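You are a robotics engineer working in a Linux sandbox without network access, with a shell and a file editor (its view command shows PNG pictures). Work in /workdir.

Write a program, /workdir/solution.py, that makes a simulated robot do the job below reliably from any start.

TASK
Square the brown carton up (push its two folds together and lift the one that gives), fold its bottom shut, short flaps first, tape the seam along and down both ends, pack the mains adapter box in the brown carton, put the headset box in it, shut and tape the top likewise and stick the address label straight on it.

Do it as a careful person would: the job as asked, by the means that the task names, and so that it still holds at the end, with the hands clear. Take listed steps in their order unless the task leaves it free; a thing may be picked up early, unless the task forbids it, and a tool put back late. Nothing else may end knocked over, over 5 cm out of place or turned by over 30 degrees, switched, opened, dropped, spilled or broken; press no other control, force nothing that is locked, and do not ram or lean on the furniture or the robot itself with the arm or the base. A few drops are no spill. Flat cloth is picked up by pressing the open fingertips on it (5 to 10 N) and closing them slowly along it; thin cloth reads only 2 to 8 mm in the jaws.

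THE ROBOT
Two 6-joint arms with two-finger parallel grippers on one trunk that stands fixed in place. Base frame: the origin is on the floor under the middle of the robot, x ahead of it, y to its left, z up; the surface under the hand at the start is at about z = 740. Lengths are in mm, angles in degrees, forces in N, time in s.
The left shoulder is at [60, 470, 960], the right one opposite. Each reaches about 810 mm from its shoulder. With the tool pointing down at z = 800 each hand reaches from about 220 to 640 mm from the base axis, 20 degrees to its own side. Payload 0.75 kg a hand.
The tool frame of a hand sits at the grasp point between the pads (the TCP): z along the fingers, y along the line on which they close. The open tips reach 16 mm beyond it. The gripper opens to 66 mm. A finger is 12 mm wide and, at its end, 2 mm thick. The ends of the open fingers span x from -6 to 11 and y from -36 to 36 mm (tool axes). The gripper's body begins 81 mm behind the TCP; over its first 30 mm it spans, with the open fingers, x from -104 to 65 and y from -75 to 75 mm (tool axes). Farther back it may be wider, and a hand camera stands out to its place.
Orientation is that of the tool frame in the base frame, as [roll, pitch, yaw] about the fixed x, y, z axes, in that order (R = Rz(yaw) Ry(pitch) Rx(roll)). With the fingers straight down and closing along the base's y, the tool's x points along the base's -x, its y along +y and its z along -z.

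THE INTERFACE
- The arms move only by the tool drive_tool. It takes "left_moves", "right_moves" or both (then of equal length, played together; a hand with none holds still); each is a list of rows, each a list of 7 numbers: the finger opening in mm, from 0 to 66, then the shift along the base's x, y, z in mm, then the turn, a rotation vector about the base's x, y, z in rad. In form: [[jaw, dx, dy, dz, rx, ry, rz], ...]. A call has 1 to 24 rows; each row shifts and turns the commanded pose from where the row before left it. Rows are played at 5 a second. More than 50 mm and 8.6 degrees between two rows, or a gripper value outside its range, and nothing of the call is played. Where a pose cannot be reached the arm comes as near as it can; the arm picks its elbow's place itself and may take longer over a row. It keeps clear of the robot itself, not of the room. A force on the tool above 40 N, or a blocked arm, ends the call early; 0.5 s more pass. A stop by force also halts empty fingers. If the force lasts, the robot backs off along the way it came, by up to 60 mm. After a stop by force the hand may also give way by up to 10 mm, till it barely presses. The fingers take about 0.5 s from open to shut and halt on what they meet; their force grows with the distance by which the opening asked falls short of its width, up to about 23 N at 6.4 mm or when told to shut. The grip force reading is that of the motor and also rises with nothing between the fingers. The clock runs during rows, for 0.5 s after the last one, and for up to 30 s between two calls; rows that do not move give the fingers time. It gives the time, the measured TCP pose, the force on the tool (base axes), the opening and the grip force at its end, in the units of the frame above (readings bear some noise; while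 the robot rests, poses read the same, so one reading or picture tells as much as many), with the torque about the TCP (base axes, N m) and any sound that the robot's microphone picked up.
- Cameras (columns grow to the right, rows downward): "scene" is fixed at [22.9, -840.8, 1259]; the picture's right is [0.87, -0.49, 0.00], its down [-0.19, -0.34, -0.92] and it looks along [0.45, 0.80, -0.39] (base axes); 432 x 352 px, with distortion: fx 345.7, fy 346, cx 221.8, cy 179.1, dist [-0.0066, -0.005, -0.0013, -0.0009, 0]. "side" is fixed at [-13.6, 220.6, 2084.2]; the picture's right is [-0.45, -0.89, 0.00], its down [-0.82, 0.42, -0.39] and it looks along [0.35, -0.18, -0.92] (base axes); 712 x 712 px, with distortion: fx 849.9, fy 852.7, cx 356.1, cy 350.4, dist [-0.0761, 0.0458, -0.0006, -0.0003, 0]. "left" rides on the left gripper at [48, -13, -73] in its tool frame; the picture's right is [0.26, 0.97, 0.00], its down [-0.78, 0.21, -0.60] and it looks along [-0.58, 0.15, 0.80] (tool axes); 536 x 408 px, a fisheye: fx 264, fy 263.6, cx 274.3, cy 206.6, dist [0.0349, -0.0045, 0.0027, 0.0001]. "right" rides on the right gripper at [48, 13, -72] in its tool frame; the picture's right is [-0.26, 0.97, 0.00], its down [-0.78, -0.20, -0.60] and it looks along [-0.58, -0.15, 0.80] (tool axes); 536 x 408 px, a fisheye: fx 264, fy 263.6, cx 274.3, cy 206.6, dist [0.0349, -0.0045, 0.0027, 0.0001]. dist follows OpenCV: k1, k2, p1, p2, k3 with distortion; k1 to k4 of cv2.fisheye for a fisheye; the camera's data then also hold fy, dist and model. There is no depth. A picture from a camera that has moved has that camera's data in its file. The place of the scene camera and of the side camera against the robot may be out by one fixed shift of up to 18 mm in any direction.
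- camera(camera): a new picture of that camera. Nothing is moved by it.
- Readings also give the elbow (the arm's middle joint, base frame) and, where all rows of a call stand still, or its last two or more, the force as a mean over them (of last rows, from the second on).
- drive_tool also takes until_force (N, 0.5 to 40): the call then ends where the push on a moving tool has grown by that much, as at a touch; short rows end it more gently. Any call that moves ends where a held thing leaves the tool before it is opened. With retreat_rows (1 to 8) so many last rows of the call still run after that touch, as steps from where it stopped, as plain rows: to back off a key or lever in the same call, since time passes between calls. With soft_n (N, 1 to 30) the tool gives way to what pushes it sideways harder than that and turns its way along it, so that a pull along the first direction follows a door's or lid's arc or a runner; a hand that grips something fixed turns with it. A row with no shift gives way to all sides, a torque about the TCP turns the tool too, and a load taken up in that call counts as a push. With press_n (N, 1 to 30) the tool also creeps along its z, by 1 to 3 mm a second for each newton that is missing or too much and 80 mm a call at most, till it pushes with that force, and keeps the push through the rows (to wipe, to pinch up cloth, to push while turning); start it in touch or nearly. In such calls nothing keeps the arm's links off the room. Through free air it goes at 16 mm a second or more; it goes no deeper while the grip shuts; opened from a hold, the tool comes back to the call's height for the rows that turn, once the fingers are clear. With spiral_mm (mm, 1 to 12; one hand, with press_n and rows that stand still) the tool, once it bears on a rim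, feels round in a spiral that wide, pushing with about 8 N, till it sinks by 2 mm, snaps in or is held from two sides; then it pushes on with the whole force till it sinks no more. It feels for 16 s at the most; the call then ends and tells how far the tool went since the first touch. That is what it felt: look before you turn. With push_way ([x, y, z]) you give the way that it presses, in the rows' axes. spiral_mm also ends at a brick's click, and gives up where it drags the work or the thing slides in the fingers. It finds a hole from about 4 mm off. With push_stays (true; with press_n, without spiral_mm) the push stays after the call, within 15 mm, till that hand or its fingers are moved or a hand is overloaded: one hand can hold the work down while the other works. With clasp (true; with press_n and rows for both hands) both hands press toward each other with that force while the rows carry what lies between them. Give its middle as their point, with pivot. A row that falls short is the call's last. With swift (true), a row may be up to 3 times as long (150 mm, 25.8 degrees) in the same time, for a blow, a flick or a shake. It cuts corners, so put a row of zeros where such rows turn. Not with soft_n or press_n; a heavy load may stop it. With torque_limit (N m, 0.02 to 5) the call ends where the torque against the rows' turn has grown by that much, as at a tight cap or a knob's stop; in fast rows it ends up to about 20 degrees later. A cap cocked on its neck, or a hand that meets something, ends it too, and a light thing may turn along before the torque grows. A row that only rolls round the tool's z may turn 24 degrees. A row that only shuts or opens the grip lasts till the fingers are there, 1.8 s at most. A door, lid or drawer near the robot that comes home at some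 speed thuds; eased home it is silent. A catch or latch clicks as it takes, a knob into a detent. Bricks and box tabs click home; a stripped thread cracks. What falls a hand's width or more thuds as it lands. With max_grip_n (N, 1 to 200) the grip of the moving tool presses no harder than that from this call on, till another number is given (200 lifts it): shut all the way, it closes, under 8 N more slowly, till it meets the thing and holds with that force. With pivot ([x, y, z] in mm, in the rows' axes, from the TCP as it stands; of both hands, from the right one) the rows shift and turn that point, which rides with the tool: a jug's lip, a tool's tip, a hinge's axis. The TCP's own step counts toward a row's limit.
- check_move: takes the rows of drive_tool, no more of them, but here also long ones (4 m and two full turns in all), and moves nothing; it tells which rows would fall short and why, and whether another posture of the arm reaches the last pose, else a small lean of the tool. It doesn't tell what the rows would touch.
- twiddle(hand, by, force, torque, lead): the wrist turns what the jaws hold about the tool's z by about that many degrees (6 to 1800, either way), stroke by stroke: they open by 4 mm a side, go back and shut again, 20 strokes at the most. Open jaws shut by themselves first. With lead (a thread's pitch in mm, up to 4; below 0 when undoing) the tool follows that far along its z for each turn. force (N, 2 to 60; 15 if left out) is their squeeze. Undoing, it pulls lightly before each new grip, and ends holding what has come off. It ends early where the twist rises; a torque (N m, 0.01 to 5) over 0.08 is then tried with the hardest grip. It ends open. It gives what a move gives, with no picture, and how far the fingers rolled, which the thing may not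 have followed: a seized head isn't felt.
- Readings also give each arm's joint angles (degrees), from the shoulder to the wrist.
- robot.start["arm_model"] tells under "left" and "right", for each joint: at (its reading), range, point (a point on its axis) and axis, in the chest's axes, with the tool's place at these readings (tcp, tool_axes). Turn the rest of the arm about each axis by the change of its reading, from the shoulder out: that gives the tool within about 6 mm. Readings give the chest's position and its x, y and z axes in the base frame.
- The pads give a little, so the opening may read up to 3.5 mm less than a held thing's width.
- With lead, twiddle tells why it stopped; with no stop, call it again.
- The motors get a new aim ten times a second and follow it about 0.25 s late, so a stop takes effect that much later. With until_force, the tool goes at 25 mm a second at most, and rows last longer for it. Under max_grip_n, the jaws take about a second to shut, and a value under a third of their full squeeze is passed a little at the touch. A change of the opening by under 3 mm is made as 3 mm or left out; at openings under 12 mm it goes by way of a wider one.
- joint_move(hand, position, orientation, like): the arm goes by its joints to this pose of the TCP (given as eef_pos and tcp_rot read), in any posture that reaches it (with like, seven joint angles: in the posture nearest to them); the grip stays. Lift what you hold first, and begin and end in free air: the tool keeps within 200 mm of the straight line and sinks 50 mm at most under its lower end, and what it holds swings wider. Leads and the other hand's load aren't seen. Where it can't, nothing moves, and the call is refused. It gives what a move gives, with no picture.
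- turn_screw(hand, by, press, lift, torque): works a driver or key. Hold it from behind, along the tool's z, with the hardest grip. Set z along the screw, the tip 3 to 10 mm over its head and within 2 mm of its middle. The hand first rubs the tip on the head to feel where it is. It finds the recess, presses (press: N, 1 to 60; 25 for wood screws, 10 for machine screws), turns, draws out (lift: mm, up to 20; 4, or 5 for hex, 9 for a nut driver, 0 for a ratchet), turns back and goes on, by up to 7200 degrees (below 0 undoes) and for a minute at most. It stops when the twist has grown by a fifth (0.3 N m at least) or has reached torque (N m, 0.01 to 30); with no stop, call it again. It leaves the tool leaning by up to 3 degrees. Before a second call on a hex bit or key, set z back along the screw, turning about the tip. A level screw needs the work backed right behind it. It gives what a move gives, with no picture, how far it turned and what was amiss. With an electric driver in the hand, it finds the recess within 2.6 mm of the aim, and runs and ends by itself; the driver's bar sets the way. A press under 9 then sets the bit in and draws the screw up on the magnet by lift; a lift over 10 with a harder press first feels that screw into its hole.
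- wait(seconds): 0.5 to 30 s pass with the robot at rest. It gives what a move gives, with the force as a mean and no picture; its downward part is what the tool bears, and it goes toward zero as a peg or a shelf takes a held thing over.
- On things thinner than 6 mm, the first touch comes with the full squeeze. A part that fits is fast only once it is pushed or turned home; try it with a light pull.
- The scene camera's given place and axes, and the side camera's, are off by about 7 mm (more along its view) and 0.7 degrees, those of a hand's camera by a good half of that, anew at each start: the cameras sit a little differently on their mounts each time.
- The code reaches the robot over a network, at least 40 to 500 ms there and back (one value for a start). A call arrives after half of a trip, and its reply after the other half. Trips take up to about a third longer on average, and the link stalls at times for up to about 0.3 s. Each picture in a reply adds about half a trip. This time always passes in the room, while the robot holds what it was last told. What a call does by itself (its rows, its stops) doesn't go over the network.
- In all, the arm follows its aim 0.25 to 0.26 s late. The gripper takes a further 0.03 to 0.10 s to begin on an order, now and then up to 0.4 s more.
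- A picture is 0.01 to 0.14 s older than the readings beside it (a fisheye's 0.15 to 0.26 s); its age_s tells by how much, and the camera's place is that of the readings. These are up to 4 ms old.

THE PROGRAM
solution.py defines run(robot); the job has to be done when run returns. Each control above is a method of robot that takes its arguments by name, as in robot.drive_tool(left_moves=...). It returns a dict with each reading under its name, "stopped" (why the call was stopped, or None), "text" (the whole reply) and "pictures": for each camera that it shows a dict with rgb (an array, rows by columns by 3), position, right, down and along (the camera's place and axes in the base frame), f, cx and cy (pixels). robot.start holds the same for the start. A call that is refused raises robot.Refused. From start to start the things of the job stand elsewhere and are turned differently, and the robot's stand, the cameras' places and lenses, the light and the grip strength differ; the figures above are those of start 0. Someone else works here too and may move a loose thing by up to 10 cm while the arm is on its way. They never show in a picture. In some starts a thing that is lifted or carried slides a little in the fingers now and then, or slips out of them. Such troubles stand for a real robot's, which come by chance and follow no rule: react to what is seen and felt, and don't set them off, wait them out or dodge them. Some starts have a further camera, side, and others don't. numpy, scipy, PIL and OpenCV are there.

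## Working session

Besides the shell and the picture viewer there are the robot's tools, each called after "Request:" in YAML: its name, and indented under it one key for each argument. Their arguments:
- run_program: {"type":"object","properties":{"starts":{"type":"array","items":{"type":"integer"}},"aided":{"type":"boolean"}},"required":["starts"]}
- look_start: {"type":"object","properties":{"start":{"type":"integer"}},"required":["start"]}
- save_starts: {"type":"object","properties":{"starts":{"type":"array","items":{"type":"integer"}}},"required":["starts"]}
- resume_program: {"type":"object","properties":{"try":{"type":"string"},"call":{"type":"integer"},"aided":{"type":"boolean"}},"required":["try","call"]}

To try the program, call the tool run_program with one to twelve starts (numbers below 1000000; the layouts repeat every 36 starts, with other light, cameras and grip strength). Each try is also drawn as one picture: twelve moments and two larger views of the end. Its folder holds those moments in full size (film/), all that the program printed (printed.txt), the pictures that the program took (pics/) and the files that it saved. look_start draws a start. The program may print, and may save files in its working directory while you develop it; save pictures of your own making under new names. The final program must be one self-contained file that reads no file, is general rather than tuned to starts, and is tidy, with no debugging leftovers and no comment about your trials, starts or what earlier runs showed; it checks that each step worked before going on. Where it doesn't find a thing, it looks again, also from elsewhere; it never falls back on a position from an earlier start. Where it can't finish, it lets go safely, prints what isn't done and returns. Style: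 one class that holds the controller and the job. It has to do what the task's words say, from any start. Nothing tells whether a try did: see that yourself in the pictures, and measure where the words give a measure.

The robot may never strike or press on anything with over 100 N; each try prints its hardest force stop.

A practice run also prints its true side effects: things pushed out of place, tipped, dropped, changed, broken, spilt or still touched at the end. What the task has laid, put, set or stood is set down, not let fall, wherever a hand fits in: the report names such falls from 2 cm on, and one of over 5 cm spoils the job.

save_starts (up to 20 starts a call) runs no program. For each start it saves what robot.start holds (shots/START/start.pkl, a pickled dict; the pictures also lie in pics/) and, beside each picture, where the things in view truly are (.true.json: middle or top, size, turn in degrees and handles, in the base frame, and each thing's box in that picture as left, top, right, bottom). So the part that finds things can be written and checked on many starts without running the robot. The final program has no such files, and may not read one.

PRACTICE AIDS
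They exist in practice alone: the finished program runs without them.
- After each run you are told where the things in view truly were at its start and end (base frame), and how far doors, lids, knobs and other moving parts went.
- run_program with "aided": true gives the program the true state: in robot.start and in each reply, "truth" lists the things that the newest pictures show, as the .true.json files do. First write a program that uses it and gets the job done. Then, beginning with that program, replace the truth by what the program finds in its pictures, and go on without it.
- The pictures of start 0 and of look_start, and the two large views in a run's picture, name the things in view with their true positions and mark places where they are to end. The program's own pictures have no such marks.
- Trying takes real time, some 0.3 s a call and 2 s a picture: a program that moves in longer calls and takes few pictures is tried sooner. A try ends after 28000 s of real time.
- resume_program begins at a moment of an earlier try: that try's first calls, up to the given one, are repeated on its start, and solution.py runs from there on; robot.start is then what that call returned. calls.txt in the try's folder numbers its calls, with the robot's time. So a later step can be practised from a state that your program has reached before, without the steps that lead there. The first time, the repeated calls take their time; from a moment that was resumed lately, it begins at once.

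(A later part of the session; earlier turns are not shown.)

```bash
cd /workdir; sed -n 520,940p src/main.py
```

```text
        samples = []
        for colour, (mask, hulls) in self.outlines(parts, pixels).items():
            a, b = np.concatenate(hulls), np.concatenate([np.roll(hull, -1) for hull in hulls])
            length = np.hypot(*(pixels[b] - pixels[a]).T)
            count = np.minimum(length / 7 + 0.7, 80).astype(int)
            k = np.repeat(np.arange(len(a)), count)
            t = ((np.arange(len(k)) - (np.cumsum(count) - count)[k] + 0.5) / count[k])[:, None]
            a, b = a[k], b[k]
            point = pixels[a] * (1 - t) + pixels[b] * t
            normal = (pixels[b] - pixels[a])[:, ::-1] * (1, -1) / length[k, None]
            keep = np.flatnonzero((np.abs(point - CENTRE) < CENTRE - 6).all(1))
            for way in (2, 5):
                beyond = np.round(point[keep] + way * normal[keep]).astype(int)
                keep = keep[mask[beyond[:, 1], beyond[:, 0]] == 0]
            if not len(keep):
                continue
            steps = np.arange(-reach - 3, reach + 4)
            line = (point[keep, None] + steps[:, None] * normal[keep, None]).astype(np.float32)
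            level = cv2.remap(self.colour(view, colour), line, None, cv2.INTER_LINEAR)
            inner, outer = level[:, 3:-4], level[:, 4:-3]
            crossing = (inner > 0) & (outer <= 0) & (level[:, :-7] > 0.3) & (level[:, 7:] < -0.3)
            way = np.where(crossing, steps[3:-4] + inner / np.maximum(inner - outer, 1e-6), np.inf)
            way = way[np.arange(len(way)), np.abs(way).argmin(1)]
            known = np.isfinite(way) | (np.abs(level[:, [reach, reach + 6]]) > 0.3).all(1)
            samples.append(np.column_stack([a[keep], b[keep], t[keep], normal[keep], way])[known])
        return np.vstack(samples) if samples else np.zeros((0, 6))

    def fit(self, views, shape, guess, spread, reaches=(24, 14, 8, 5, 4, 4), eye=None, wobble=1):
        """Fit shape(values) to the edges in the views. Gives the values, and how many edge samples
        agree with them and what share that is."""
        size = len(guess)
        spread = np.r_[spread, np.tile(wobble * WOBBLE, len(views))]
        guess, moved = np.r_[guess, np.zeros(6 * len(views))], np.zeros(len(spread))
        for reach in reaches:
            values = guess + moved * spread
            trials = np.vstack([values + 0.01 * np.diag(spread), values])
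            parts = shape(values[:size])
            clouds = [np.vstack([part for _, part in shape(trial[:size])]) for trial in trials[:size]]
            cloud, slopes, ways, looked = np.vstack([part for _, part in parts]), [], [], 0
            for i, view in enumerate(views):
                own = slice(size + 6 * i, size + 6 * i + 6)
                camera = eye(view, values) if eye else self.eye(view)
                pixels = self.project(cloud, camera, values[own])
                samples = self.edges(view, parts, pixels, reach)
                looked += len(samples)
                samples = samples[np.isfinite(samples[:, 5])]
                a, b, t = samples[:, 0].astype(int), samples[:, 1].astype(int), samples[:, 2:3]
                slope = np.zeros((len(samples), len(values)))
                for j in (*range(size), *range(own.start, own.stop)):
                    shift = self.project(clouds[j] if j < size else cloud, eye(view, trials[j]) if eye else camera,
                                         trials[j, own]) - pixels
                    slope[:, j] = 100 * ((shift[a] * (1 - t) + shift[b] * t) * samples[:, 3:5]).sum(1)
                slopes.append(slope)
                ways.append(samples[:, 5])
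            slope, way, step = np.vstack(slopes), np.concatenate(ways), np.zeros(len(values))
            for scale in (reach, reach / 2, reach / 3, reach / 4):
                weighted = slope.T / (1 + ((way - slope @ step) / scale) ** 2) / max(2, reach / 2) ** 2
                step = np.linalg.solve(weighted @ slope + np.eye(len(values)), weighted @ way - moved)
            moved += step
        agree = int((np.abs(way - slope @ step) < 2).sum())
        return (guess + moved * spread)[:size], agree, agree / max(looked, 1)

    def locate(self, views, shape, guesses, spread, tries=3):
        """The best fit that starts from one of the most promising guesses."""
        guesses = sorted(guesses, key=lambda guess: -self.coverage(views, shape(guess)))[:tries]
        fits = [self.fit(views, shape, guess, spread) for guess in guesses]
        return max(fits, key=lambda fit: fit[1] * fit[2] ** 2, default=(None, 0, 0))

    def blobs(self, views, colour, z, least, most):
        """The middles of patches of a colour that, at height z, have an area within bounds."""
        found = []
        for view in views:
            count, _, stats, middles = cv2.connectedComponentsWithStats((self.colour(view, colour) > 0).astype(np.uint8))
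            position, axes = self.eye(view)
            for area, middle in zip(stats[1:count, 4], middles[1:]):
                ray = axes @ np.r_[(middle - CENTRE) / FOCAL, 1]
                if area > 60 and ray[2] < -0.4:
                    depth = (z - position[2]) / ray[2]
                    point = (position + depth * ray)[:2]
                    if (least < area * (depth / FOCAL) ** 2 / -ray[2] < most and 170 < point[0] < 800
                            and -800 < point[1] < 520 and all(norm(point - other) > 25 for other in found)):
                        found.append(point)
        return found

    def carton_shape(self, carton):
        """The carton's walls and flaps; with no top height it lies on a long wall."""
        x, y, yaw, skew = carton[:4]
        long, short = 110 * X, 75 * heading(skew)
        corners, unit_block, parts = (-long - short, long - short, long + short, short - long), grid(*[(0, 1)] * 3), []
        for i, fold in enumerate(carton[4:8]):
            a, b, half = corners[i], corners[(i + 1) % 4], 46.5 if i % 2 else 50.5
            run = unit(b - a)
            out = cross(run, Z)
            wall = np.array([b - a + 2 * run, 3.5 * out, (2 * half + (5 * (i % 2) + 1) * (self.top == UPRIGHT)) * -Z])
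            parts.append(a - run + half * Z + unit_block @ wall)
            for up, angle in ((Z, fold), (-Z, 0))[:1 if self.top == UPRIGHT else 2]:
                face = cos(angle) * out + sin(angle) * up
                flap = np.array([b - a - 7 * run, 3.5 * face, 75 * (cos(angle) * up - sin(angle) * out)])
                parts.append(a + 3.5 * run + 1.75 * (out - face) + half * up + unit_block @ flap)
        if self.top == UPRIGHT:
            parts.append(corners[0] - 51 * Z + unit_block @ np.array([2 * long, 2 * short, 3.5 * Z]))
        if self.top is None:
            axes, middle = rot(Z, yaw) @ rot(X, 90), vec(x, y, TABLE + 3.5 + 75 * sin(skew))
        else:
            axes, middle = rot(Z, yaw), vec(x, y, self.top - 50.5)
        return [("card", middle + part @ axes.T) for part in parts]

    @staticmethod
    def thing_shape(name, place, floor=TABLE):
        if name == GUN:
            return [("blue", placed(part, place, GUN_Z)) for part in GUN_PARTS]
        if name == LABEL:
            return [("white", placed(grid((-57, 57), (-38, 38), (0,)), place, LABEL_Z + floor - TABLE))]
        colour, size = BOXES[name]
        return [(colour, placed(grid((-0.5, 0.5), (-0.5, 0.5), (0, 1)) * size, place, floor))]

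    def find(self, name, views, near=None, floor=TABLE):
        """The place of a box, the label or the gun in these views, or None."""
        def shape(place):
            return self.thing_shape(name, place, floor)

        if near is not None:
            place, agree, share = self.fit(views, shape, near, vec(20, 20, 12))
            if agree > 15 and share > 0.75:
                return place
        if name == GUN:
            guesses = [np.r_[middle - (rot(Z, yaw) @ vec(35, 10, 0))[:2], yaw]
                       for middle in self.blobs(views, "blue", GUN_Z + 24, 1500, 6000) for yaw in range(-180, 180, 10)]
        else:
            colour, z = ("white", LABEL_Z + floor - TABLE) if name == LABEL else (BOXES[name][0], floor + 25)
            guesses = [np.r_[middle, yaw] for middle in self.blobs(views, colour, z, 2000, 12000)
                       for yaw in range(-90, 90, 15)]
        if near is not None:
            guesses = [guess for guess in guesses if norm(guess[:2] - near[:2]) < 180]
        place, agree, share = self.locate(views, shape, guesses, vec(20, 20, 12), 6 if name == LABEL else 3)
        return place if agree > 15 and share > 0.6 else None

    def calibrate(self, views):
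        """Find the errors of the joint readings and camera mounts from views of the flat carton."""
        def shape(values):
            return self.carton_shape(np.r_[values[:3], 2, np.zeros(4)])

        def eye(view, values):
            return self.eye(view, values[3:15] if view["hand"] == "left" else values[15:27])

        for hand in HANDS:
            shift, agree, _ = self.fit(
                [view for view in views if view["hand"] == hand],
                lambda _: [("dark", FINGER_END), ("dark", FINGER_END * vec(1, -1, 1))], np.zeros(3), vec(4, 4, 4),
                (30, 24, 14, 8, 5, 4), lambda _, values: self.remounted(hand, np.r_[values[:3], 0, 0, 0]), 0.05)
            self.expect(agree > 100, f"the {hand} camera does not show the fingers")
            self.mount[hand] = self.remounted(hand, np.r_[shift, 0, 0, 0])
        errors = vec(1.2, 0.4, 0.5, 3, 3, 3, 0.4, 0.4, 0.4, 0.4, 0.4, 0.4)
        values, agree, share = self.fit(views, shape, np.r_[self.carton[:3], np.zeros(24)],
                                        np.r_[40, 40, 10, errors, errors], (50, 40, 28, 18, 12, 8, 5, 4, 4), eye)
        self.expect(agree > 200 and share > 0.7, "the flat carton's outline is not clear")
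        for hand, error in zip(HANDS, values[3:].reshape(2, 12)):
            self.mount[hand] = self.remounted(hand, error[6:])
            self.offset[hand], self.aim[hand] = self.offset[hand] + error[:6], self.aim[hand] + error[:6]
        self.assume(np.r_[values[:3], 2], None)

    def find_flat_carton(self, views):
        def shape(place):
            return self.carton_shape(np.r_[place, 2, np.zeros(4)])

        guesses = [np.r_[middle + shift, yaw] for middle in self.blobs(views, "card", TABLE, 20000, 130000)
                   for shift in grid((-40, 0, 40), (-40, 0, 40)) for yaw in range(-170, 0, 20)]
        self.expect(guesses, "the carton is not in view")
        self.assume(np.r_[max(guesses, key=lambda guess: self.coverage(views, shape(guess))), 2], None)

    def map_table(self, views):
        """Find the table's front edge, its bare parts and the foot of what stands at its back."""
        xs, ys = np.arange(100, 900, 10), np.arange(-800, 560, 10)
        cells, votes = grid(xs, ys, (TABLE,)), []
        for view in views:
            eye = self.eye(view)
            pixels = np.where(((cells - eye[0]) @ eye[1][:, 2:] > 20), self.project(cells, eye), -9)
            votes.append(cv2.remap(self.colour(view, "table"), pixels.reshape(len(xs), -1, 2).astype(np.float32), None,
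                                   cv2.INTER_LINEAR))
        votes = np.array(votes)
        bare = cv2.morphologyEx((votes.max(0) > 0.5).astype(np.uint8), cv2.MORPH_OPEN, np.ones((3, 3), np.uint8))
        columns = bare.sum(0) > 8
        self.expect(columns.any(), "the table is not in view")
        self.edge = float(np.percentile(xs[bare.argmax(0)][columns], 30))
        self.free = cells[cv2.distanceTransform(bare, cv2.DIST_L2, 5).ravel() > 5, :2]
        hidden = (bare == 0) & (votes.sum(0) < -0.5) & (xs[:, None] > self.edge + 300) & columns
        corners = np.vstack([part for _, part in self.carton_shape(self.carton)])[:, :2]
        for middle, radius in [(self.carton[:2], 0)] + [(place[:2], 110) for place in self.things.values()]:
            hidden &= (np.hypot(*(cells[:, :2] - middle).T) > radius).reshape(hidden.shape)
        hidden = hidden.astype(np.uint8)
        outline = cv2.convexHull(((corners - (xs[0], ys[0])) / 10)[:, ::-1].round().astype(np.int32))
        cv2.fillConvexPoly(hidden, outline, 0)
        hidden = cv2.morphologyEx(hidden, cv2.MORPH_OPEN, np.ones((5, 7), np.uint8))
        self.backdrop = ys, np.where(hidden.any(0), xs[hidden.argmax(0)] - 5, 1000)

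    def survey(self):
        """Look over the table, calibrate the arms on the flat carton and find the things."""
        views = []
        for hand in HANDS:
            self.anchor(hand, self.viewpoint(hand, vec(420, -190 * SIDE[hand], TABLE), 15 * SIDE[hand], 15, 410))
        views += self.snap(*HANDS)
        self.find_flat_carton(views)
        middle = self.at(0, 0, 0)
        for left, right in (((vec(560, 100, TABLE), -30, 25, 400), (vec(470, -520, TABLE), 0, 15, 400)),
                            ((middle, -80, 42, 420), (vec(640, -330, TABLE), 15, 32, 400)),
                            ((vec(620, -60, TABLE), -35, 42, 430), (middle, 85, 42, 420)),
                            ((middle, -50, 32, 380, 55), (middle, 75, 35, 400, -55)),
                            ((middle, -85, 38, 400, -50), (middle, 40, 25, 360, 50))):
            self.swing(self.viewpoint("left", *left), self.viewpoint("right", *right))
            views += self.snap(*HANDS)
        self.calibrate(views)
        for name in (ADAPTER, HEADSET, LABEL, GUN):
            place = self.find(name, views)
            if place is not None:
                self.things[name] = place
        self.map_table(views)

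    def viewpoints(self, hands, target, distance, tilt, change=0):
        """Poses from which hands see a target from their own side, or from so far round it."""
        poses = {}
        for hand in hands:
            way = target - SHOULDER[hand]
            poses[hand] = self.viewpoint(hand, target, math.degrees(math.atan2(way[1], way[0])) + SIDE[hand] * change,
                                         tilt, distance)
        return poses

    def look_at_carton(self, expected, spread, hands=HANDS):
        """Measure the carton, taking it to be about as expected; look from elsewhere while it is unclear."""
        self.assume(expected, self.top)
        target, views = self.at(0, 0, -20 if self.top else 30), []
        for change in (0, 30, -25):
            self.swing(**self.viewpoints(hands, target, 370, 42, change))
            views += self.snap(*hands)
            if len(views) < 2:
                continue
            carton, agree, share = self.fit(views, self.carton_shape, self.carton, spread, (36, 24, 14, 8, 5, 4, 4))
            if share < 0.7:
                guesses = [self.carton + np.r_[shift, np.zeros(5)] for shift in grid(*[range(-80, 81, 40)] * 2, (-25, 0, 25))]
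                carton, agree, share = self.locate(views, self.carton_shape, guesses, spread)
            if agree > 80 and share > 0.7:
                self.assume(carton, self.top)
                return views
        raise RuntimeError("the carton does not look as it should")

    def look_for(self, name, hand):
        """Find a thing again: from where the hand is, then from above its last place, then all about."""
        last = self.things.get(name)
        spots = [] if last is None else [None, last[:2]]
        for spot in spots + [vec(x, -y * SIDE[hand]) for x, y in ((380, 300), (560, 300), (420, 60), (420, 540))]:
            if spot is not None:
                self.swing(**self.viewpoints([hand], vec(*spot, TABLE), 380, 15))
            place = self.find(name, self.snap(hand), last)
            if place is not None:
                self.things[name] = place
                return last is not None and norm(place[:2] - last[:2]) < 12 and abs(wrap(place[2] - last[2], 180)) < 8
        raise RuntimeError(f"the {name} is not to be seen")

    def close_in(self, name, hand, hover):
        """Bring a hand to hover() until a look from there finds the thing where it was thought to be."""
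        for _ in range(4):
            self.swing(**{hand: hover()})
            if self.look_for(name, hand):
                return
        raise RuntimeError(f"the {name} does not stay in one place")

    # ---------------------------------------------------------------- erecting the carton

    def drag_motion(self, to):
        """Slide the flat carton under the fingertips of the nearer hand."""
        start, end = self.at(0, 0, 10), vec(*to, TABLE + 10)
        hand = HANDS[int(start[1] + end[1] < 0)]
        outward = unit((start - SHOULDER[hand]) * vec(1, 1, 0))
        axes, pull = frame(lean(outward, 15), -outward), 2.5 * unit(end - start)
        self.swing(**{hand: self.pose(start + 90 * Z, axes, 66)})
        self.move(**{hand: [self.pose(start + 15 * Z, axes, 66), self.pose(start, axes, 66, -7 * Z)]}, step=15)
        self.move(**{hand: [self.pose(start, axes, 66, pull - 7 * Z), self.pose(end, axes, 66, pull - 7 * Z),
                            self.pose(end, axes, 66), self.pose(end + 15 * Z, axes, 66)]}, step=12)
        self.move(**{hand: self.shifted(hand, 90 * Z)})
        self.assume(np.r_[to, self.carton[2:]], None)

    def push_folds(self, height=2.5, force=13):
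        """Push the folds together and lift the right one till the walls part, then open them wide.
        Only a push that runs between the two layers parts them, so it is made with the fingertips'
        corners: the left ones on the table, the right ones at a height above it."""
        floor = dict.fromkeys(HANDS, 0)

        def at_fold(hand, skew, push, out=0, up=0):
            toward = -SIDE[hand] * self.along
            if hand == "left":
                point, tilt, jaw, down = self.at(-186 - out, 0, 3 + up * (up > 9)), 22 + skew / 20, 0, push / 5
            else:
                point, tilt, jaw, down = self.at(35 + 151 * cos(skew) + out, 0, 3.6 + 148 * sin(skew) + up), 22, 66, 0
            return self.pose(point + floor[hand] * Z, frame(lean(toward, tilt), toward), jaw, push * toward - down * Z, CORNER)

        def span():
            return norm(self.fingertip("left") - self.fingertip("right"))

        self.swing(*(at_fold(hand, 0, 0, 14, 110) for hand in HANDS))
        self.both(at_fold, [(0, 0, 11, 14)], step=25)
        floor = dict.fromkeys(HANDS, -3.5)
        self.both(at_fold, [(0, 0, 9)] * 2, step=4)
        if self.trial is None:
            floor = {hand: np.clip(self.fingertip(hand)[2] - TABLE - 2.2, -4, 4) for hand in HANDS}
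        self.both(at_fold, [(0, 0, 8, height), (0, 0, -1, height), (0, 5, -1, height), (0, 9, -1, height)], step=3)
        flat = span()
        self.both(at_fold, [(6, 10), (9, force), (9, force), (28, 11)], step=6)
        if self.trial or span() < flat - 6:
            self.both(at_fold, [(36, 8), (45, 7, 0, -3), (60, 6, 0, -5), (75, 5, 0, -6), (65, 3, 0, -5), (50, 1),
                                (40, 0, 4), (28, 0, 16, 15)], step=10)
        else:
            self.both(at_fold, [(2, 7), (2, 0, 2), (2, 0, 14, 15)], step=10)
        self.both(at_fold, [(20, 0, 30, 130)])

    def stand_motion(self, grasp, to=None):
        """Pinch the raised fold, roll the carton in the air and stand it with its bottom flaps up."""
        slope, inward = grasp
        skew, hold = self.carton[3], frame(vec(cos(inward), -sin(inward), 0), Y)
        hinge, fold = self.at(-110 - 75 * cos(skew), 0, 0), self.at(110 + 71 * cos(skew), 0, 146 * sin(skew) + 3)

        def lying(angle):
            toward = -cos(angle) * self.along - sin(angle) * Z
            return np.array([toward, -self.across, cross(self.across, toward)]).T

        def raised(angle):
            return hinge - 370 * lying(angle)[:, 0]

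        def grip(point, axes, jaw, back=0):
            return self.pose(point + axes @ vec(14, 15, 0), axes @ hold, jaw, part=back * Z)

        self.swing(right=grip(fold + 70 * Z, lying(slope), 66, 70))
        self.move(right=[grip(fold, lying(slope), 66, 50), grip(fold, lying(slope), 66)], step=18)
        self.move(right=[grip(fold + 10 * Z, lying(slope - 2), 30), grip(raised(17) - 8 * self.along, lying(24), 0)]
                  + [grip(raised(20), lying(20), 0)] * 3, step=10)
        self.expect(self.trial or self.gap("right") > 3, "the raised fold is not between the fingers")
        lifted, standing = lying(5), np.array([Y, Z, X]).T
        halfway = Rotation.from_rotvec(rotvec(standing @ lifted.T) / 2).as_matrix() @ lifted
        self.move(right=grip(raised(20) + 80 * Z, lifted, 0), step=20)
        if to is None:
            return
        foot = vec(to[0], to[1] - 185, SLEEVE - 50.5)
        self.move(right=[grip(foot + 110 * Z, halfway, 0), grip(foot + 60 * Z, standing, 0)], step=20)
        self.move(right=[grip(foot - 3 * Z, standing, jaw) for jaw in (0, 0, 12, 20, 30, 45, 66)], step=8)
        self.move(right=[grip(foot, standing, 66, 60), grip(foot + 130 * Z, standing, 66, 80)], step=20)
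        self.assume(np.r_[to[:2], -97, 17], SLEEVE)

    def square_motion(self, to):
        """Take the standing sleeve by its short flaps and shear it past square, so that it stays open."""
        def pinch(hand, middle, yaw, skew, jaw, up=0, out=0):
            side, short = SIDE[hand], heading(yaw + skew)
            point = vec(*middle, SLEEVE + 43) + side * (
                110 * heading(yaw) - (55 if hand == "left" else 42) * short + out * cross(short, Z))
            return self.pose(point, frame(lean(short, 30 * (hand == "left")), -short), jaw, part=TIP + up * Z)

        now, place = (self.carton[:2], *self.carton[2:4]), to[:2]
        self.swing(*(pinch(hand, *now, 44, 90, 8) for hand in HANDS))
        self.both(pinch, [(*now, 44, 45, 8)])
        self.both(pinch, [(*now, 44, 0, 8), (*now, 20, 0, 2)] + [(*now, 0)] * 3, step=10)
        self.expect(self.trial or min(map(self.gap, HANDS)) > 0.8, "a short flap is not between the fingers")
        stages = [((now[0] + place) / 2, -90, 50), (place, -90, 90), (place + (0, 15), -95, 140), (place, -80, 100),
                  (place, to[2] - 4, 72)]
        self.both(pinch, [(*stage, 0) for stage in stages], turn=5)
        self.both(pinch, [(*stages[-1], 40)] * 2 + [(*stages[-1], 40, 70)])
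        for middle, yaw, skew in stages:
            self.assume(np.r_[middle, yaw, skew], SLEEVE)

    # ---------------------------------------------------------------- flaps

    def fold_short_flaps(self, to):
        """Pinch both short flaps, bring the carton square to its place, and push them in past level."""
        def on_flap(hand, carton, fold, jaw, tilt=0, radius=46, up=0, centred=False):
            side, short = SIDE[hand], heading(carton[2] + carton[3])
            inward = -side * cross(short, Z)
            if centred:
                fold = self.carton[6 - side]
            point = (vec(*carton[:2], self.top + up) + side * (110 * heading(carton[2]) + 8 * short)
                     + (radius * sin(fold) - 2 * cos(fold)) * inward + (radius * cos(fold) + 2 * sin(fold)) * Z)
            axes = frame(lean(inward, tilt), -short)
            return self.pose(point, axes, jaw, part=TIP - side * Y * (2 if centred else max(jaw, 4) / 2))

        now, square = self.carton, np.r_[to, 94 if self.top == SLEEVE else 90]
        self.swing(*(on_flap(hand, now, 0, 56, 0, 46, 70, True) for hand in HANDS))
        self.both(on_flap, [(now, 0, jaw, 0, 46, 0, True) for jaw in (56, 20, 0, 0, 0)], step=15)
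        self.expect(self.trial or min(map(self.gap, HANDS)) > 0.8, "a short flap is not between the fingers")
        self.both(on_flap, [(square, 0, 0)], step=15, turn=4)
        self.both(on_flap, [(square, *stage) for stage in (
            (6, 0, -3), (14, 0, -3), (22, 8, 0), (30, 16, 4), (38, 24, 10), (46, 34, 16, 48), (55, 44, 22, 50),
            (65, 50, 28, 52), (80, 50, 34, 54), (95, 50, 34, 54), (110, 50, 34, 54))], step=8)
        self.both(on_flap, [(square, 80, 50, 34, 54), (square, 55, 50, 30, 56), (square, 25, 50, 20, 100)], step=15)
        self.assume(np.r_[to[:2], to[2] + 3, 88, now[4], 56, now[6], 56], self.top)

    def on_long_flap(self, side, fold, jaw, roll, dz=0, radius=50, back=0, centred=False):
        """The left hand at the left end of the far (side 1) or near (side -1) long flap."""
        inward = -side * self.across
        point = (self.at(-84, side * 75, 3 + dz) + (radius * sin(fold) - 2 * cos(fold)) * inward
                 + (radius * cos(fold) + 2 * sin(fold)) * Z)
        axes = rot(cross(Z, inward), roll) @ frame(lean(self.along, 42 if self.top == SLEEVE else 28), -self.along)
        return self.pose(point, axes, jaw, part=TIP + side * Y * (2 if centred else max(jaw, 4) / 2) + back * Z)

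    def fold_long_flaps(self):
        """The right hand keeps the short flaps down, then the far flap, while the left folds the long ones."""
        def over_short_flaps(z, jaw, a, back=0):
            axes = rot(Z, -4) @ rot(self.along, 16) @ frame(lean(-self.along, 28), -self.across)
            return self.pose(self.at(-a, 4, z), axes, jaw, part=TIP + Y * (jaw / 2 + 1) + back * Z)

        def over_far_flap(z):
            return self.pose(self.at(25, 42, z), frame(lean(-self.along, 35), self.along), 0)

        def push(side, *stages, step=8):
            self.move([self.on_long_flap(side, *stage) for stage in stages], step=step)

        def take(side):
            fold = np.clip(self.carton[5 + side], -25, 45)
            self.swing(self.on_long_flap(side, fold, 36, max(fold, 0), 0, 50, 70, True))
            push(side, *[(fold, jaw, max(fold, 0), 0, 50, 0, True) for jaw in (36, 0, 0, 0)], step=15)
            self.expect(self.trial or self.gap("left") > 0.8, "a long flap is not between the fingers")
            return [(angle, 0, angle, -angle / 10) for angle in (14, 28, 42) if angle > min(fold, 41)]

        home = ((52, 0, 50, -8), (62, 0, 56, -13), (70, 10, 50, -14), (78, 22, 40, -15), (86, 32, 28, -20),
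                (96, 36, 16, -24), (98, 36, 12, -30))
        first = take(1)
        self.swing(right=over_short_flaps(110, 64, 52))
```

```bash
cd /workdir; sed -n 940,1381p src/main.py
```

```text
        self.swing(right=over_short_flaps(110, 64, 52))
        self.move(right=over_short_flaps(45, 64, 60))
        self.move(right=[over_short_flaps(z, 64, a) for z, a in ((25, 56), (8, 50), (-8, 44), (-20, 32))], step=8)
        push(1, *first)
        self.move(right=[over_short_flaps(0, 50, 42, 10), over_short_flaps(5, 50, 42, 90)], step=15)
        self.move(right=over_short_flaps(30, 50, -60, 120))
        push(1, *home)
        self.swing(right=over_far_flap(110))
        self.move(right=over_far_flap(20))
        self.move(right=over_far_flap(-22), step=8)
        push(1, (80, 36, 12), (70, 36, 0, 40, 50, 70), step=30)
        push(-1, *take(-1), *home)
        push(-1, (85, 36, 12), (60, 36, 12), (40, 36, 5, 0, 60), (30, 50, 0, 0, 85, 30), step=12)
        self.hold_flaps_shut()
        self.move(right=self.shifted("right", 45 * Z))
        self.move(right=self.shifted("right", 60 * self.along - 60 * self.across + 20 * Z))

    def astride_seam(self, a, z, force=0, b=0):
        return self.pose(self.at(a, b, z), frame(lean(self.along, 45), -self.along), 66, -force * Z)

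    def hold_flaps_shut(self):
        self.move([self.astride_seam(-75, 110), self.astride_seam(-45, 60)])
        self.move([self.astride_seam(-45, 30), self.astride_seam(-45, 0, 6), self.astride_seam(-50, -4, 16)], step=8)
        self.assume(np.r_[self.carton[:3], np.full(5, 90)], self.top)

    # ---------------------------------------------------------------- tape

    @staticmethod
    def gun_grip(pitch, u=-40, depth=0):
        """The TCP in the gun's frame, and the tool's axes in it."""
        return vec(u, -16.5, -depth), frame(vec(sin(pitch), 0, -cos(pitch)), X)

    def at_gun(self, twist, jaw, up=0, tip=0, tilt=0):
        """The right hand on the handle of the gun, which is tipped up about its nose."""
        place = self.things[GUN]
        point, axes = self.gun_grip(8, -38, 5)
        gun, nose = rot(Z, place[2]), placed(NOSE, place, GUN_Z)
        point = nose + rot(gun[:, 1], tip) @ gun @ (point - NOSE) + up * Z
        return point, rot(gun[:, 1], -tilt) @ rot(Z, twist) @ gun @ axes, jaw, np.zeros(6)

    def gun_twist(self):
        def motion(twist):
            self.swing(right=self.at_gun(twist, 50, 130))
            self.move(right=[self.at_gun(twist, 0), self.at_gun(twist, 0, 0, 36, 9), self.at_gun(twist, 0, 130, 36, 9)])

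        return self.choose(range(-16, 17, 4), motion, lambda twist: abs(twist) / 6, ignore=[GUN])[0]

    def take_gun(self):
        """Grip the handle lightly and tip the gun up till its tail lies against the hand, then grip hard."""
        self.close_in(GUN, "right", lambda: self.at_gun(self.gun_twist(), 66, 130))
        twist = self.gun_twist()
        self.move(right=self.at_gun(twist, 50, 40))
        self.move(right=self.at_gun(twist, 50), step=10)
        self.move(right=[self.at_gun(twist, 0)] * 7, max_grip_n=18)
        self.expect(12 < self.gap("right") < 30, "the gun's handle is not between the fingers")
        self.move(right=[self.at_gun(twist, 0, 0, 0.8 * arc, arc ** 2 / 225) for arc in range(5, 46, 5)], step=8)
        self.move(right=[self.at_gun(twist, 0, 0, 36, 9)] * 4, max_grip_n=200)
        self.grip = self.gun_grip(51)
        self.move(right=self.shifted("right", 30 * Z), step=8)
        self.move(right=self.shifted("right", 100 * Z))

    def measure_grip(self):
        """See how the gun really lies in the fingers."""
        def grip(values):
            point, axes = self.gun_grip(*values[:3])
            return point, rot(X, values[3]) @ rot(Z, values[4]) @ axes

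        def shape(values):
            point, axes = grip(values)
            return [("blue", (part - point) @ axes) for part in GUN_PARTS]

        values, agree, share = self.fit(self.snap("right"), shape, vec(49, -44, 0, 0, 0), vec(6, 10, 5, 2, 2),
                                        (50, 36, 24, 14, 8, 5, 4), lambda view, _: self.mount["right"], 0.2)
        self.expect(agree > 15 and share > 0.5, "the gun does not lie in the hand as it should")
        self.grip = grip(values)

    def put_gun_back(self):
        twist = self.gun_twist()
        self.swing(right=self.at_gun(twist, 0, 110, 45))
        self.move(right=self.at_gun(twist, 0, 10, 45), step=15)
        self.move(right=[self.at_gun(twist, 0, 0, tip) for tip in range(40, -1, -5)], step=8)
        self.grip = None
        self.move(right=[self.at_gun(twist, jaw) for jaw in (0, 50, 50, 50)])
        self.move(right=self.at_gun(twist, 50, 160))

    def roller(self, a, z, pitch, forward=0, down=0, b=6):
        """The gun's roller at a point of the seam, pressing along it and down, the gun pitched over it."""
        nose = cos(pitch) * self.along - sin(pitch) * Z
        gun = np.array([nose, cross(nose, self.across), -self.across]).T
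        arm, force = gun @ (ROLLER - self.grip[0]), forward * self.along - down * Z
        torque = cross(arm, force) / 1000
        axes = rot(self.across, 4 * torque @ self.across) @ gun @ self.grip[1]
        return self.at(a, b, z) - arm, axes, 0, np.r_[force, torque]

    def tape_motion(self):
        """Roll up the right end, along the seam and down the left end, and tear the tape off."""
        def roll(*stages, step):
            self.move(right=[self.roller(*stage) for stage in stages], step=step)

        def beside_seam(z, force=0):
            axes = frame(lean(rot(Z, -58) @ self.along, 48), -Z) @ rot(Z, 295)
            return self.pose(self.at(-30, 53, z), axes, 0, -force * Z)

        low, pitch = (-80, 30) if self.top == SLEEVE else (-74, 33)
        roll((150, -58, 112), step=30)
        roll((122, -58, 112), (122, -58, 112, -9), step=8)
        roll((122, -2, 112, -9), (119, 12, 110, -4), (112, 20, 105), (103, 18, 100), (103, 15, 98, 0, 10), step=6)
        roll((50, 15, 85, 0, 10), step=8)
        self.move([self.astride_seam(-50, 3), self.astride_seam(-60, 20), self.astride_seam(-70, 60, 0, 30)])
        self.swing(beside_seam(50))
        self.move([beside_seam(3), beside_seam(3, 14)], step=10)
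        roll((-30, 15, 68, 0, 10), (-104, 15, 40, 0, 10, 9), step=8)
        roll((-108, 15, 33, 0, 3, 9), (-124, 13, 30, 0, 0, 9), (-126, -6, 30, 0, 0, 9), (-122, -8, 30, 9, 0, 9),
             (-122, low, pitch, 9, 0, 9), step=6)
        roll((-128, low, pitch + 1), (-150, -60, 45), (-170, -20, 60), (-185, 40, 75), step=12)
        self.move([beside_seam(3), beside_seam(28)])
        self.move(self.shifted("left", vec(60, 120, 55)))
        roll((-100, 110, 85), step=30)

    def tape(self):
        self.take_gun()
        self.swing(right=self.roller(200, 20, 85))
        self.measure_grip()
        self.tape_motion()
        self.put_gun_back()

    # ---------------------------------------------------------------- turning over and packing

    def carry_motion(self, to):
        """Take the carton by its end walls between the fingers' edges and set it down at a place."""
        def clasp(hand, place, z, out, force=0):
            inward = -SIDE[hand] * heading(place[2])
            point = vec(*place[:2], self.top - 18 + z) - (113.5 + out) * inward
            return self.pose(point, frame(lean(inward, 20), -inward), 66, force * inward, -8 * X)

        now = self.carton
        self.swing(*(clasp(hand, now, 90, 25) for hand in HANDS))
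        self.both(clasp, [(now, 0, 20)])
        self.both(clasp, [(now, 0, 0), (now, 0, 0, 5)], step=8)
        self.both(clasp, [(now, 8, 0, 5), (to, 8, 0, 5), (to, -2, 0, 5), (to, 0, 0), (to, 0, 20)], step=20, turn=4)
        self.both(clasp, [(to, 90, 30)])
        self.assume(np.r_[to[:3], now[3:]], self.top)

    def flip_motion(self):
        """Clasp the end walls between shut fingertips and roll the carton over onto its taped bottom."""
        def clasp(hand, z, roll, out, force=0, pitch=14):
            inward, up = -SIDE[hand] * self.along, rot(self.along, -roll) @ Z
            pitch *= cos(roll)
            point = vec(*self.carton[:2], z) - (113.5 + out) * inward
            return self.pose(point, frame(cos(pitch) * inward - sin(pitch) * up, cross(self.along, up)), 0, force * inward)

        self.swing(*(clasp(hand, 940, 0, 40, 0, 30) for hand in HANDS))
        self.both(clasp, [(831, 0, 20)])
        self.both(clasp, [(831, 0, 0), (831, 0, 0, 8)], step=8)
        self.both(clasp, [(861, 0, 0, 8, 10), (930, 0, 0, 8, 0)], step=12)
        self.both(clasp, [(930, roll, 0, 8, 0) for roll in range(15, 181, 15)])
        self.both(clasp, [(858, 180, 0, 8, 10)], step=20)
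        self.both(clasp, [(825, 180, 0, 8)], step=8)
        self.both(clasp, [(828, 180, 0), (828, 180, 20), (948, 180, 50, 0, 30)])
        self.assume(np.r_[self.carton[:3], 90], UPRIGHT)

    def splay_motion(self):
        """Bend both long flaps outward to make room for a hand between them."""
        def pinch(hand, fold, jaw, back=0, force=0):
            side = SIDE[hand]
            outward, toward = side * self.across, -side * self.along
            point = self.at(side * 15, side * 77, 3) + 50 * (cos(fold) * Z + sin(fold) * outward)
            axes = rot(cross(Z, outward), 0.7 * fold) @ frame(lean(toward, 30), -toward)
            return self.pose(point, axes, jaw, force * (cos(fold) * outward - sin(fold) * Z), TIP + back * Z)

        self.swing(*(pinch(hand, 0, 40, 80) for hand in HANDS))
        self.both(pinch, [(0, 40), (0, 0), (0, 0), (0, 0)], step=15)
        self.both(pinch, [(15, 0, 0, 4), (30, 0, 0, 6), (42, 0, 0, 6), (30, 0, 0, 3), (16, 0), (16, 30), (16, 30)], step=8)
        self.both(pinch, [(16, 30, 80)])
        self.assume(np.r_[self.carton[:4], -15, 0, -15, 0], UPRIGHT)

    def at_box(self, name, place, z, jaw, more=0):
        """The left hand across a box whose foot is at height z; the adapter is held by its near end."""
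        behind, tilt = (25, 15) if name == ADAPTER else (-26, 0)
        ahead = heading(place[2])
        point = vec(*place[:2], z + BOXES[name][1][2] - 2) - behind * ahead
        return point, frame(lean(ahead, tilt + more), -ahead), jaw, np.zeros(6)

    def box_place(self, name):
        """A box's place, with the one of its two headings by which the hand takes it more easily."""
        def motion(place):
            self.swing(self.at_box(name, place, TABLE + 110, 66))
            self.move([self.at_box(name, place, TABLE, 66), self.at_box(name, place, TABLE + 150, 0)])

        places = [np.r_[self.things[name][:2], wrap(self.things[name][2] + turn)] for turn in (0, 180)]
        return self.choose(places, motion, lambda place: abs(wrap(place[2] + 40)) / 60, ignore=[name], with_carton=True)[0]

    def take_box(self, name):
        self.close_in(name, "left", lambda: self.at_box(name, self.box_place(name), TABLE + 100, 66))
        place = self.box_place(name)
        self.move(self.at_box(name, place, TABLE + 30, 66))
        self.move([self.at_box(name, place, TABLE, jaw) for jaw in (66, 0, 0, 0)], step=10)
        self.expect(45 < self.gap("left") < 58, f"the {name} is not between the fingers")
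        self.move(self.at_box(name, place, TABLE + 170, 0))
        return place

    def park_motion(self, name, place):
        self.swing(self.at_box(name, place, TABLE + 130, 0))
        self.move(self.at_box(name, place, TABLE + 20, 0))
        self.move([self.at_box(name, place, TABLE, jaw) for jaw in (0, 66, 66)], step=8)
        self.move(self.at_box(name, place, TABLE + 130, 66))

    def pack_motion(self, name):
        """Lower a held box between the flaps and set it down in its half of the carton."""
        def inside(a, z, jaw, more=0):
            return self.at_box(name, np.r_[self.at(a, 0, 0)[:2], self.carton[2]], TABLE + 7 + z, jaw, more)

        entry, end = (24, 48) if name == ADAPTER else (-48, -56)
        self.swing(inside(entry - 15, 205, 0, 15))
        self.move([inside(entry, 140, 0, 4), inside(entry, 45, 0)], step=15)
        self.move([inside(end, 45, 0), inside(end, 1, 0), inside(end, 1, 66), inside(end, 1, 66)], step=8)
        self.move([inside(end, 40, 66), inside(entry, 140, 66, 4), inside(entry - 15, 190, 66, 15)], step=15)

    # ---------------------------------------------------------------- label

    @staticmethod
    def on_label(point, yaw, pitch, twist, jaw):
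        """The left hand's flat pinch on the end of a label that points along yaw."""
        axes = frame(cos(pitch) * heading(yaw) - sin(pitch) * Z, heading(yaw - 90))
        return Packer.pose(point, axes @ rot(Y, twist), jaw)

    def at_feeder(self, twist, back, up, jaw):
        place = self.things[LABEL]
        yaw = wrap(place[2], 180)
        return self.on_label(vec(*place[:2], LABEL_Z + up) - (39 + back) * heading(yaw), yaw, 15, twist, jaw)

    def pull_label(self, twist):
        self.swing(self.at_feeder(twist, 70, 60, 30))
        self.move(self.at_feeder(twist, 45, 4, 24))
        self.move([self.at_feeder(twist, 0, 0, jaw) for jaw in (24, 0, 0, 0, 0)], step=8)
        self.move(self.at_feeder(twist, 30, 10, 0), step=6)
        self.move(self.at_feeder(twist, 40, 100, 0), step=10)

    def lay_label(self, twist):
        """Touch the label's free end down, lower the rest onto the carton and press it on."""
        def held(rise, pitch, jaw=0, up=0, back=0):
            point = self.at(57 - 96 * cos(rise) - back, -30, 5 + 96 * sin(rise) + up)
            return self.on_label(point, self.carton[2], pitch, twist, jaw)

        def finger(a, z, force=0, jaw=0):
            return self.pose(self.at(a, -30, z), frame(lean(-self.along, 25), self.along), jaw, -force * Z)

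        self.swing(held(25, 10, 0, 60), finger(150, 120))
        self.move(held(25, 10, 0, 8), step=10)
        self.move([held(25, 10), held(18, 12), held(10, 17), held(3, 23)], step=6)
        self.move(right=finger(10, 40))
        self.move(right=[finger(10, 5), finger(10, 5, 8)], step=8)
        self.move([held(3, 23, 5, 2)] * 3 + [held(3, 23, 5, 2, 35)], step=6)
        self.move(held(3, 23, 5, 60, 70))
        self.move(right=[finger(10, 5), finger(10, 22)], step=10)
        for a in (45, 15, -15, -45):
            self.move(right=[finger(a, 22, 0, 50), finger(a, 5, 0, 50), finger(a, 5, 10, 50), finger(a, 5, 0, 50),
                             finger(a, 22, 0, 50)], step=12)
        self.move(right=finger(40, 110))

    # ---------------------------------------------------------------- the job

    def closing_motion(self, place):
        self.fold_short_flaps(place)
        self.fold_long_flaps()
        self.grip = self.gun_grip(49, -44)
        self.swing(right=self.roller(200, 20, 85))
        self.tape_motion()
        self.grip = None

    def make_plan(self):
        """Choose where each part of the job is done. Gives the room that it all takes."""
        flat, plan, rooms = self.carton, self.plan, []

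        def settle_on(name, options, motion, best, scale):
            plan[name], room = self.choose(options, motion, lambda option: norm((option - best) / scale), ignore=BOXES)
            rooms.append(room)

        def places(ys, yaws):
            return grid(max(self.edge + 115, 340) + np.arange(0, 130, 15), ys, yaws)

        def bottom(place):
            self.assume(np.r_[place[:2], place[2] - 4, 74], SLEEVE)
            self.closing_motion(place)

        def packing(place):
            self.assume(np.r_[plan["bottom"], np.full(5, 90)], SLEEVE)
            self.carry_motion(place)
            self.flip_motion()
            self.splay_motion()
            for name in BOXES:
                self.pack_motion(name)

        def top(option):
            self.assume(np.r_[plan["packing"], 90, -15, 0, -15, 0], UPRIGHT)
            self.closing_motion(option[:3])
            self.lay_label(option[3])

        def opening(option):
            self.assume(flat, None)
            if option[:2].any():
                self.drag_motion(flat[:2] + option[:2])
            self.push_folds()
            self.assume(np.r_[self.at(-8, 0, 0)[:2], flat[2], 27], None)
            self.stand_motion(option[2:])

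        def standing(place):
            self.assume(np.r_[flat[:2] + plan["opening"][:2], flat[2], 27], None)
            self.stand_motion(plan["opening"][2:], place)
            self.square_motion(plan["bottom"])

        works = places(range(-220, 31, 25), (-36, -40, -44, -48, -52))
        settle_on("bottom", works, bottom, vec(370, -95, -48), vec(25, 25, 3))
        settle_on("packing", places(range(-160, 81, 30), range(-106, -57, 8)), packing, vec(370, -40, -82), vec(30, 40, 8))
        settle_on("top", np.c_[works, np.zeros(len(works))], top, vec(370, -95, -48, 0), vec(25, 25, 3, 10))
        options = [option for option in grid(range(-120, 121, 40), range(-160, 281, 40), (30, 42), (20, 5, 35))
                   if flat[0] + option[0] > self.edge + 90 or not option[:2].any()]
        settle_on("opening", options, opening, vec(0, 0, 30, 20), vec(12, 12, 8, 10))
        settle_on("standing", places(range(-180, 31, 30), (0,))[:, :2], standing, plan["bottom"][:2] + (15, 30), vec(40, 40))
        return np.vstack(rooms)

    def park(self, name, room):
        """Put a box on a bare part of the table that the job does not need."""
        low = room[room[:, 2] < TABLE + 60, :2]
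        spots = [spot for spot in self.free[(self.free % 30 == 0).all(1) & (self.free[:, 1] > -100)]
                 if np.hypot(*(low - spot).T).min() > 75
                 and all(gap > 75 for other, gap in self.clearances(vec(*spot, TABLE)[None]).items() if other != name)]
        held = self.box_place(name)
        place = self.choose([np.r_[spot, yaw] for spot in spots for yaw in (-90, -45, 0, 45)],
                            lambda place: self.park_motion(name, place),
                            lambda place: norm((place - vec(380, 300, held[2])) / (60, 60, 60)), ignore=[name])[0]
        self.take_box(name)
        del self.things[name]
        self.park_motion(name, place)
        self.things[name] = place

    def clear_the_way(self):
        for name, hand in ((ADAPTER, "left"), (HEADSET, "left"), (LABEL, "left"), (GUN, "right")):
            if name not in self.things:
                self.look_for(name, hand)
        room = self.make_plan()
        for name in BOXES:
            if self.clearances(room)[name] < 12:
                self.park(name, room)

    def open_carton(self):
        shift = self.plan["opening"][:2]
        if shift.any():
            self.drag_motion(self.carton[:2] + shift)
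        self.look_at_carton(self.carton, vec(30, 30, 10, 0.5, *[0.1] * 4))
        self.push_folds()
        self.look_at_carton(np.r_[self.at(-8, 0, 0)[:2], self.carton[2], 27], vec(20, 20, 6, 10, *[1] * 4))
        self.expect(self.carton[3] > 14, "the walls have not parted")

    def stand_carton(self):
        self.swing(self.rest_pose("left"))
        self.stand_motion(self.plan["opening"][2:], self.plan["standing"])
        self.look_at_carton(self.carton, vec(25, 25, 10, 8, *[1] * 4))

    def square_carton(self):
        self.square_motion(self.plan["bottom"])
        self.look_at_carton(self.carton, vec(25, 25, 10, 10, *[2] * 4))
        self.expect(self.carton[3] > 60, "the carton does not stay open")

    def shut_short_flaps(self, place):
        self.fold_short_flaps(place)
        self.look_at_carton(self.carton, vec(20, 20, 8, 5, 4, 12, 4, 12))

    def shut_long_flaps(self):
        self.fold_long_flaps()
        self.look_at_carton(self.carton, vec(15, 15, 6, 2, 10, 0.1, 10, 0.1), ["right"])

    def tape_tint(self, views, points, aside):
        """How much more orange the carton is at each of some points than to both sides of it."""
        tints = []
        for view in views:
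            orange = cv2.blur(view["hue"][0] - view["hue"][1], (3, 3))
            card = np.where(self.colour(view, "card") > 0.5, orange, np.nan).astype(np.float32)
            pixels = np.array([self.project(points + shift, self.eye(view)) for shift in (0, aside, -aside)])
            seen = cv2.remap(card, pixels.astype(np.float32), None, cv2.INTER_NEAREST, borderValue=np.nan)
            tints.append(seen[0] - np.fmin(seen[1], seen[2]))
        return np.fmax.reduce(tints)

    def inspect_tape(self):
        """Look at both ends. Gives the tape's tint along the seam and down the left and right end."""
        self.swing(*(self.viewpoint(hand, self.at(80 * SIDE[hand], 0, -15), self.carton[2] + turn, 50, 330)
                     for hand, turn in zip(HANDS, (0, 150))))
        views = self.snap(*HANDS)
        carton, agree, share = self.fit(views, self.carton_shape, self.carton, vec(15, 15, 6, 2, 2, 0.1, 2, 0.1))
        self.expect(agree > 80 and share > 0.7, "the taped carton does not look as it should")
        self.assume(carton, self.top)
        seam = self.tape_tint(views, np.array([self.at(a, 0, 5) for a in range(-100, 101, 10)]), 45 * self.across)
        return [seam] + [self.tape_tint([view], np.array([self.at(side * 113.5, 0, -z) for z in range(5, 86, 5)]),
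                                        45 * self.across) for view, side in zip(views, (-1, 1))]

    def tape_seam(self):
        self.tape()
        self.inspect_tape()

    def turn_over(self):
        self.carry_motion(self.plan["packing"])
        self.look_at_carton(self.carton, vec(15, 15, 6, 2, 2, 0.1, 2, 0.1))
        self.flip_motion()
        self.look_at_carton(self.carton, vec(25, 25, 8, 2, *[2] * 4))

    def open_mouth(self):
        self.splay_motion()
        self.look_at_carton(self.carton, vec(15, 15, 6, 2, 10, 2, 10, 2))

    def pack(self, name):
        self.swing(right=self.rest_pose("right"))
        self.take_box(name)
        del self.things[name]
        self.pack_motion(name)
        self.find(name, self.snap("left"), np.r_[self.at(48 if name == ADAPTER else -56, 0, 0)[:2], self.carton[2]], TABLE + 7)
        self.look_at_carton(self.carton, vec(10, 10, 4, 1, 5, 2, 5, 2))

    def stick_label(self):
        self.swing(right=self.rest_pose("right"))
        self.close_in(LABEL, "left", lambda: self.at_feeder(0, 70, 60, 66))
        self.pull_label(0)
        self.lay_label(0)
        views = self.look_at_carton(self.carton, vec(10, 10, 4, 1, 1, 0.1, 1, 0.1))
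        self.find(LABEL, views, np.r_[self.at(0, -30, 0)[:2], self.carton[2]], TABLE + UPRIGHT + 5 - LABEL_Z)

    def steps(self):
        return [("look over the table", self.survey),
                ("make room", self.clear_the_way),
                ("open the carton", self.open_carton),
                ("stand it up", self.stand_carton),
                ("square it", self.square_carton),
                ("fold the short bottom flaps", lambda: self.shut_short_flaps(self.plan["bottom"])),
                ("fold the long bottom flaps", self.shut_long_flaps),
                ("tape the bottom", self.tape_seam),
                ("turn the carton over", self.turn_over),
                ("spread its top flaps", self.open_mouth),
                (f"pack the {ADAPTER}", lambda: self.pack(ADAPTER)),
                (f"pack the {HEADSET}", lambda: self.pack(HEADSET)),
                ("fold the short top flaps", lambda: self.shut_short_flaps(self.plan["top"][:3])),
                ("fold the long top flaps", self.shut_long_flaps),
                ("tape the top", self.tape_seam),
                ("stick the label on", self.stick_label)]
```

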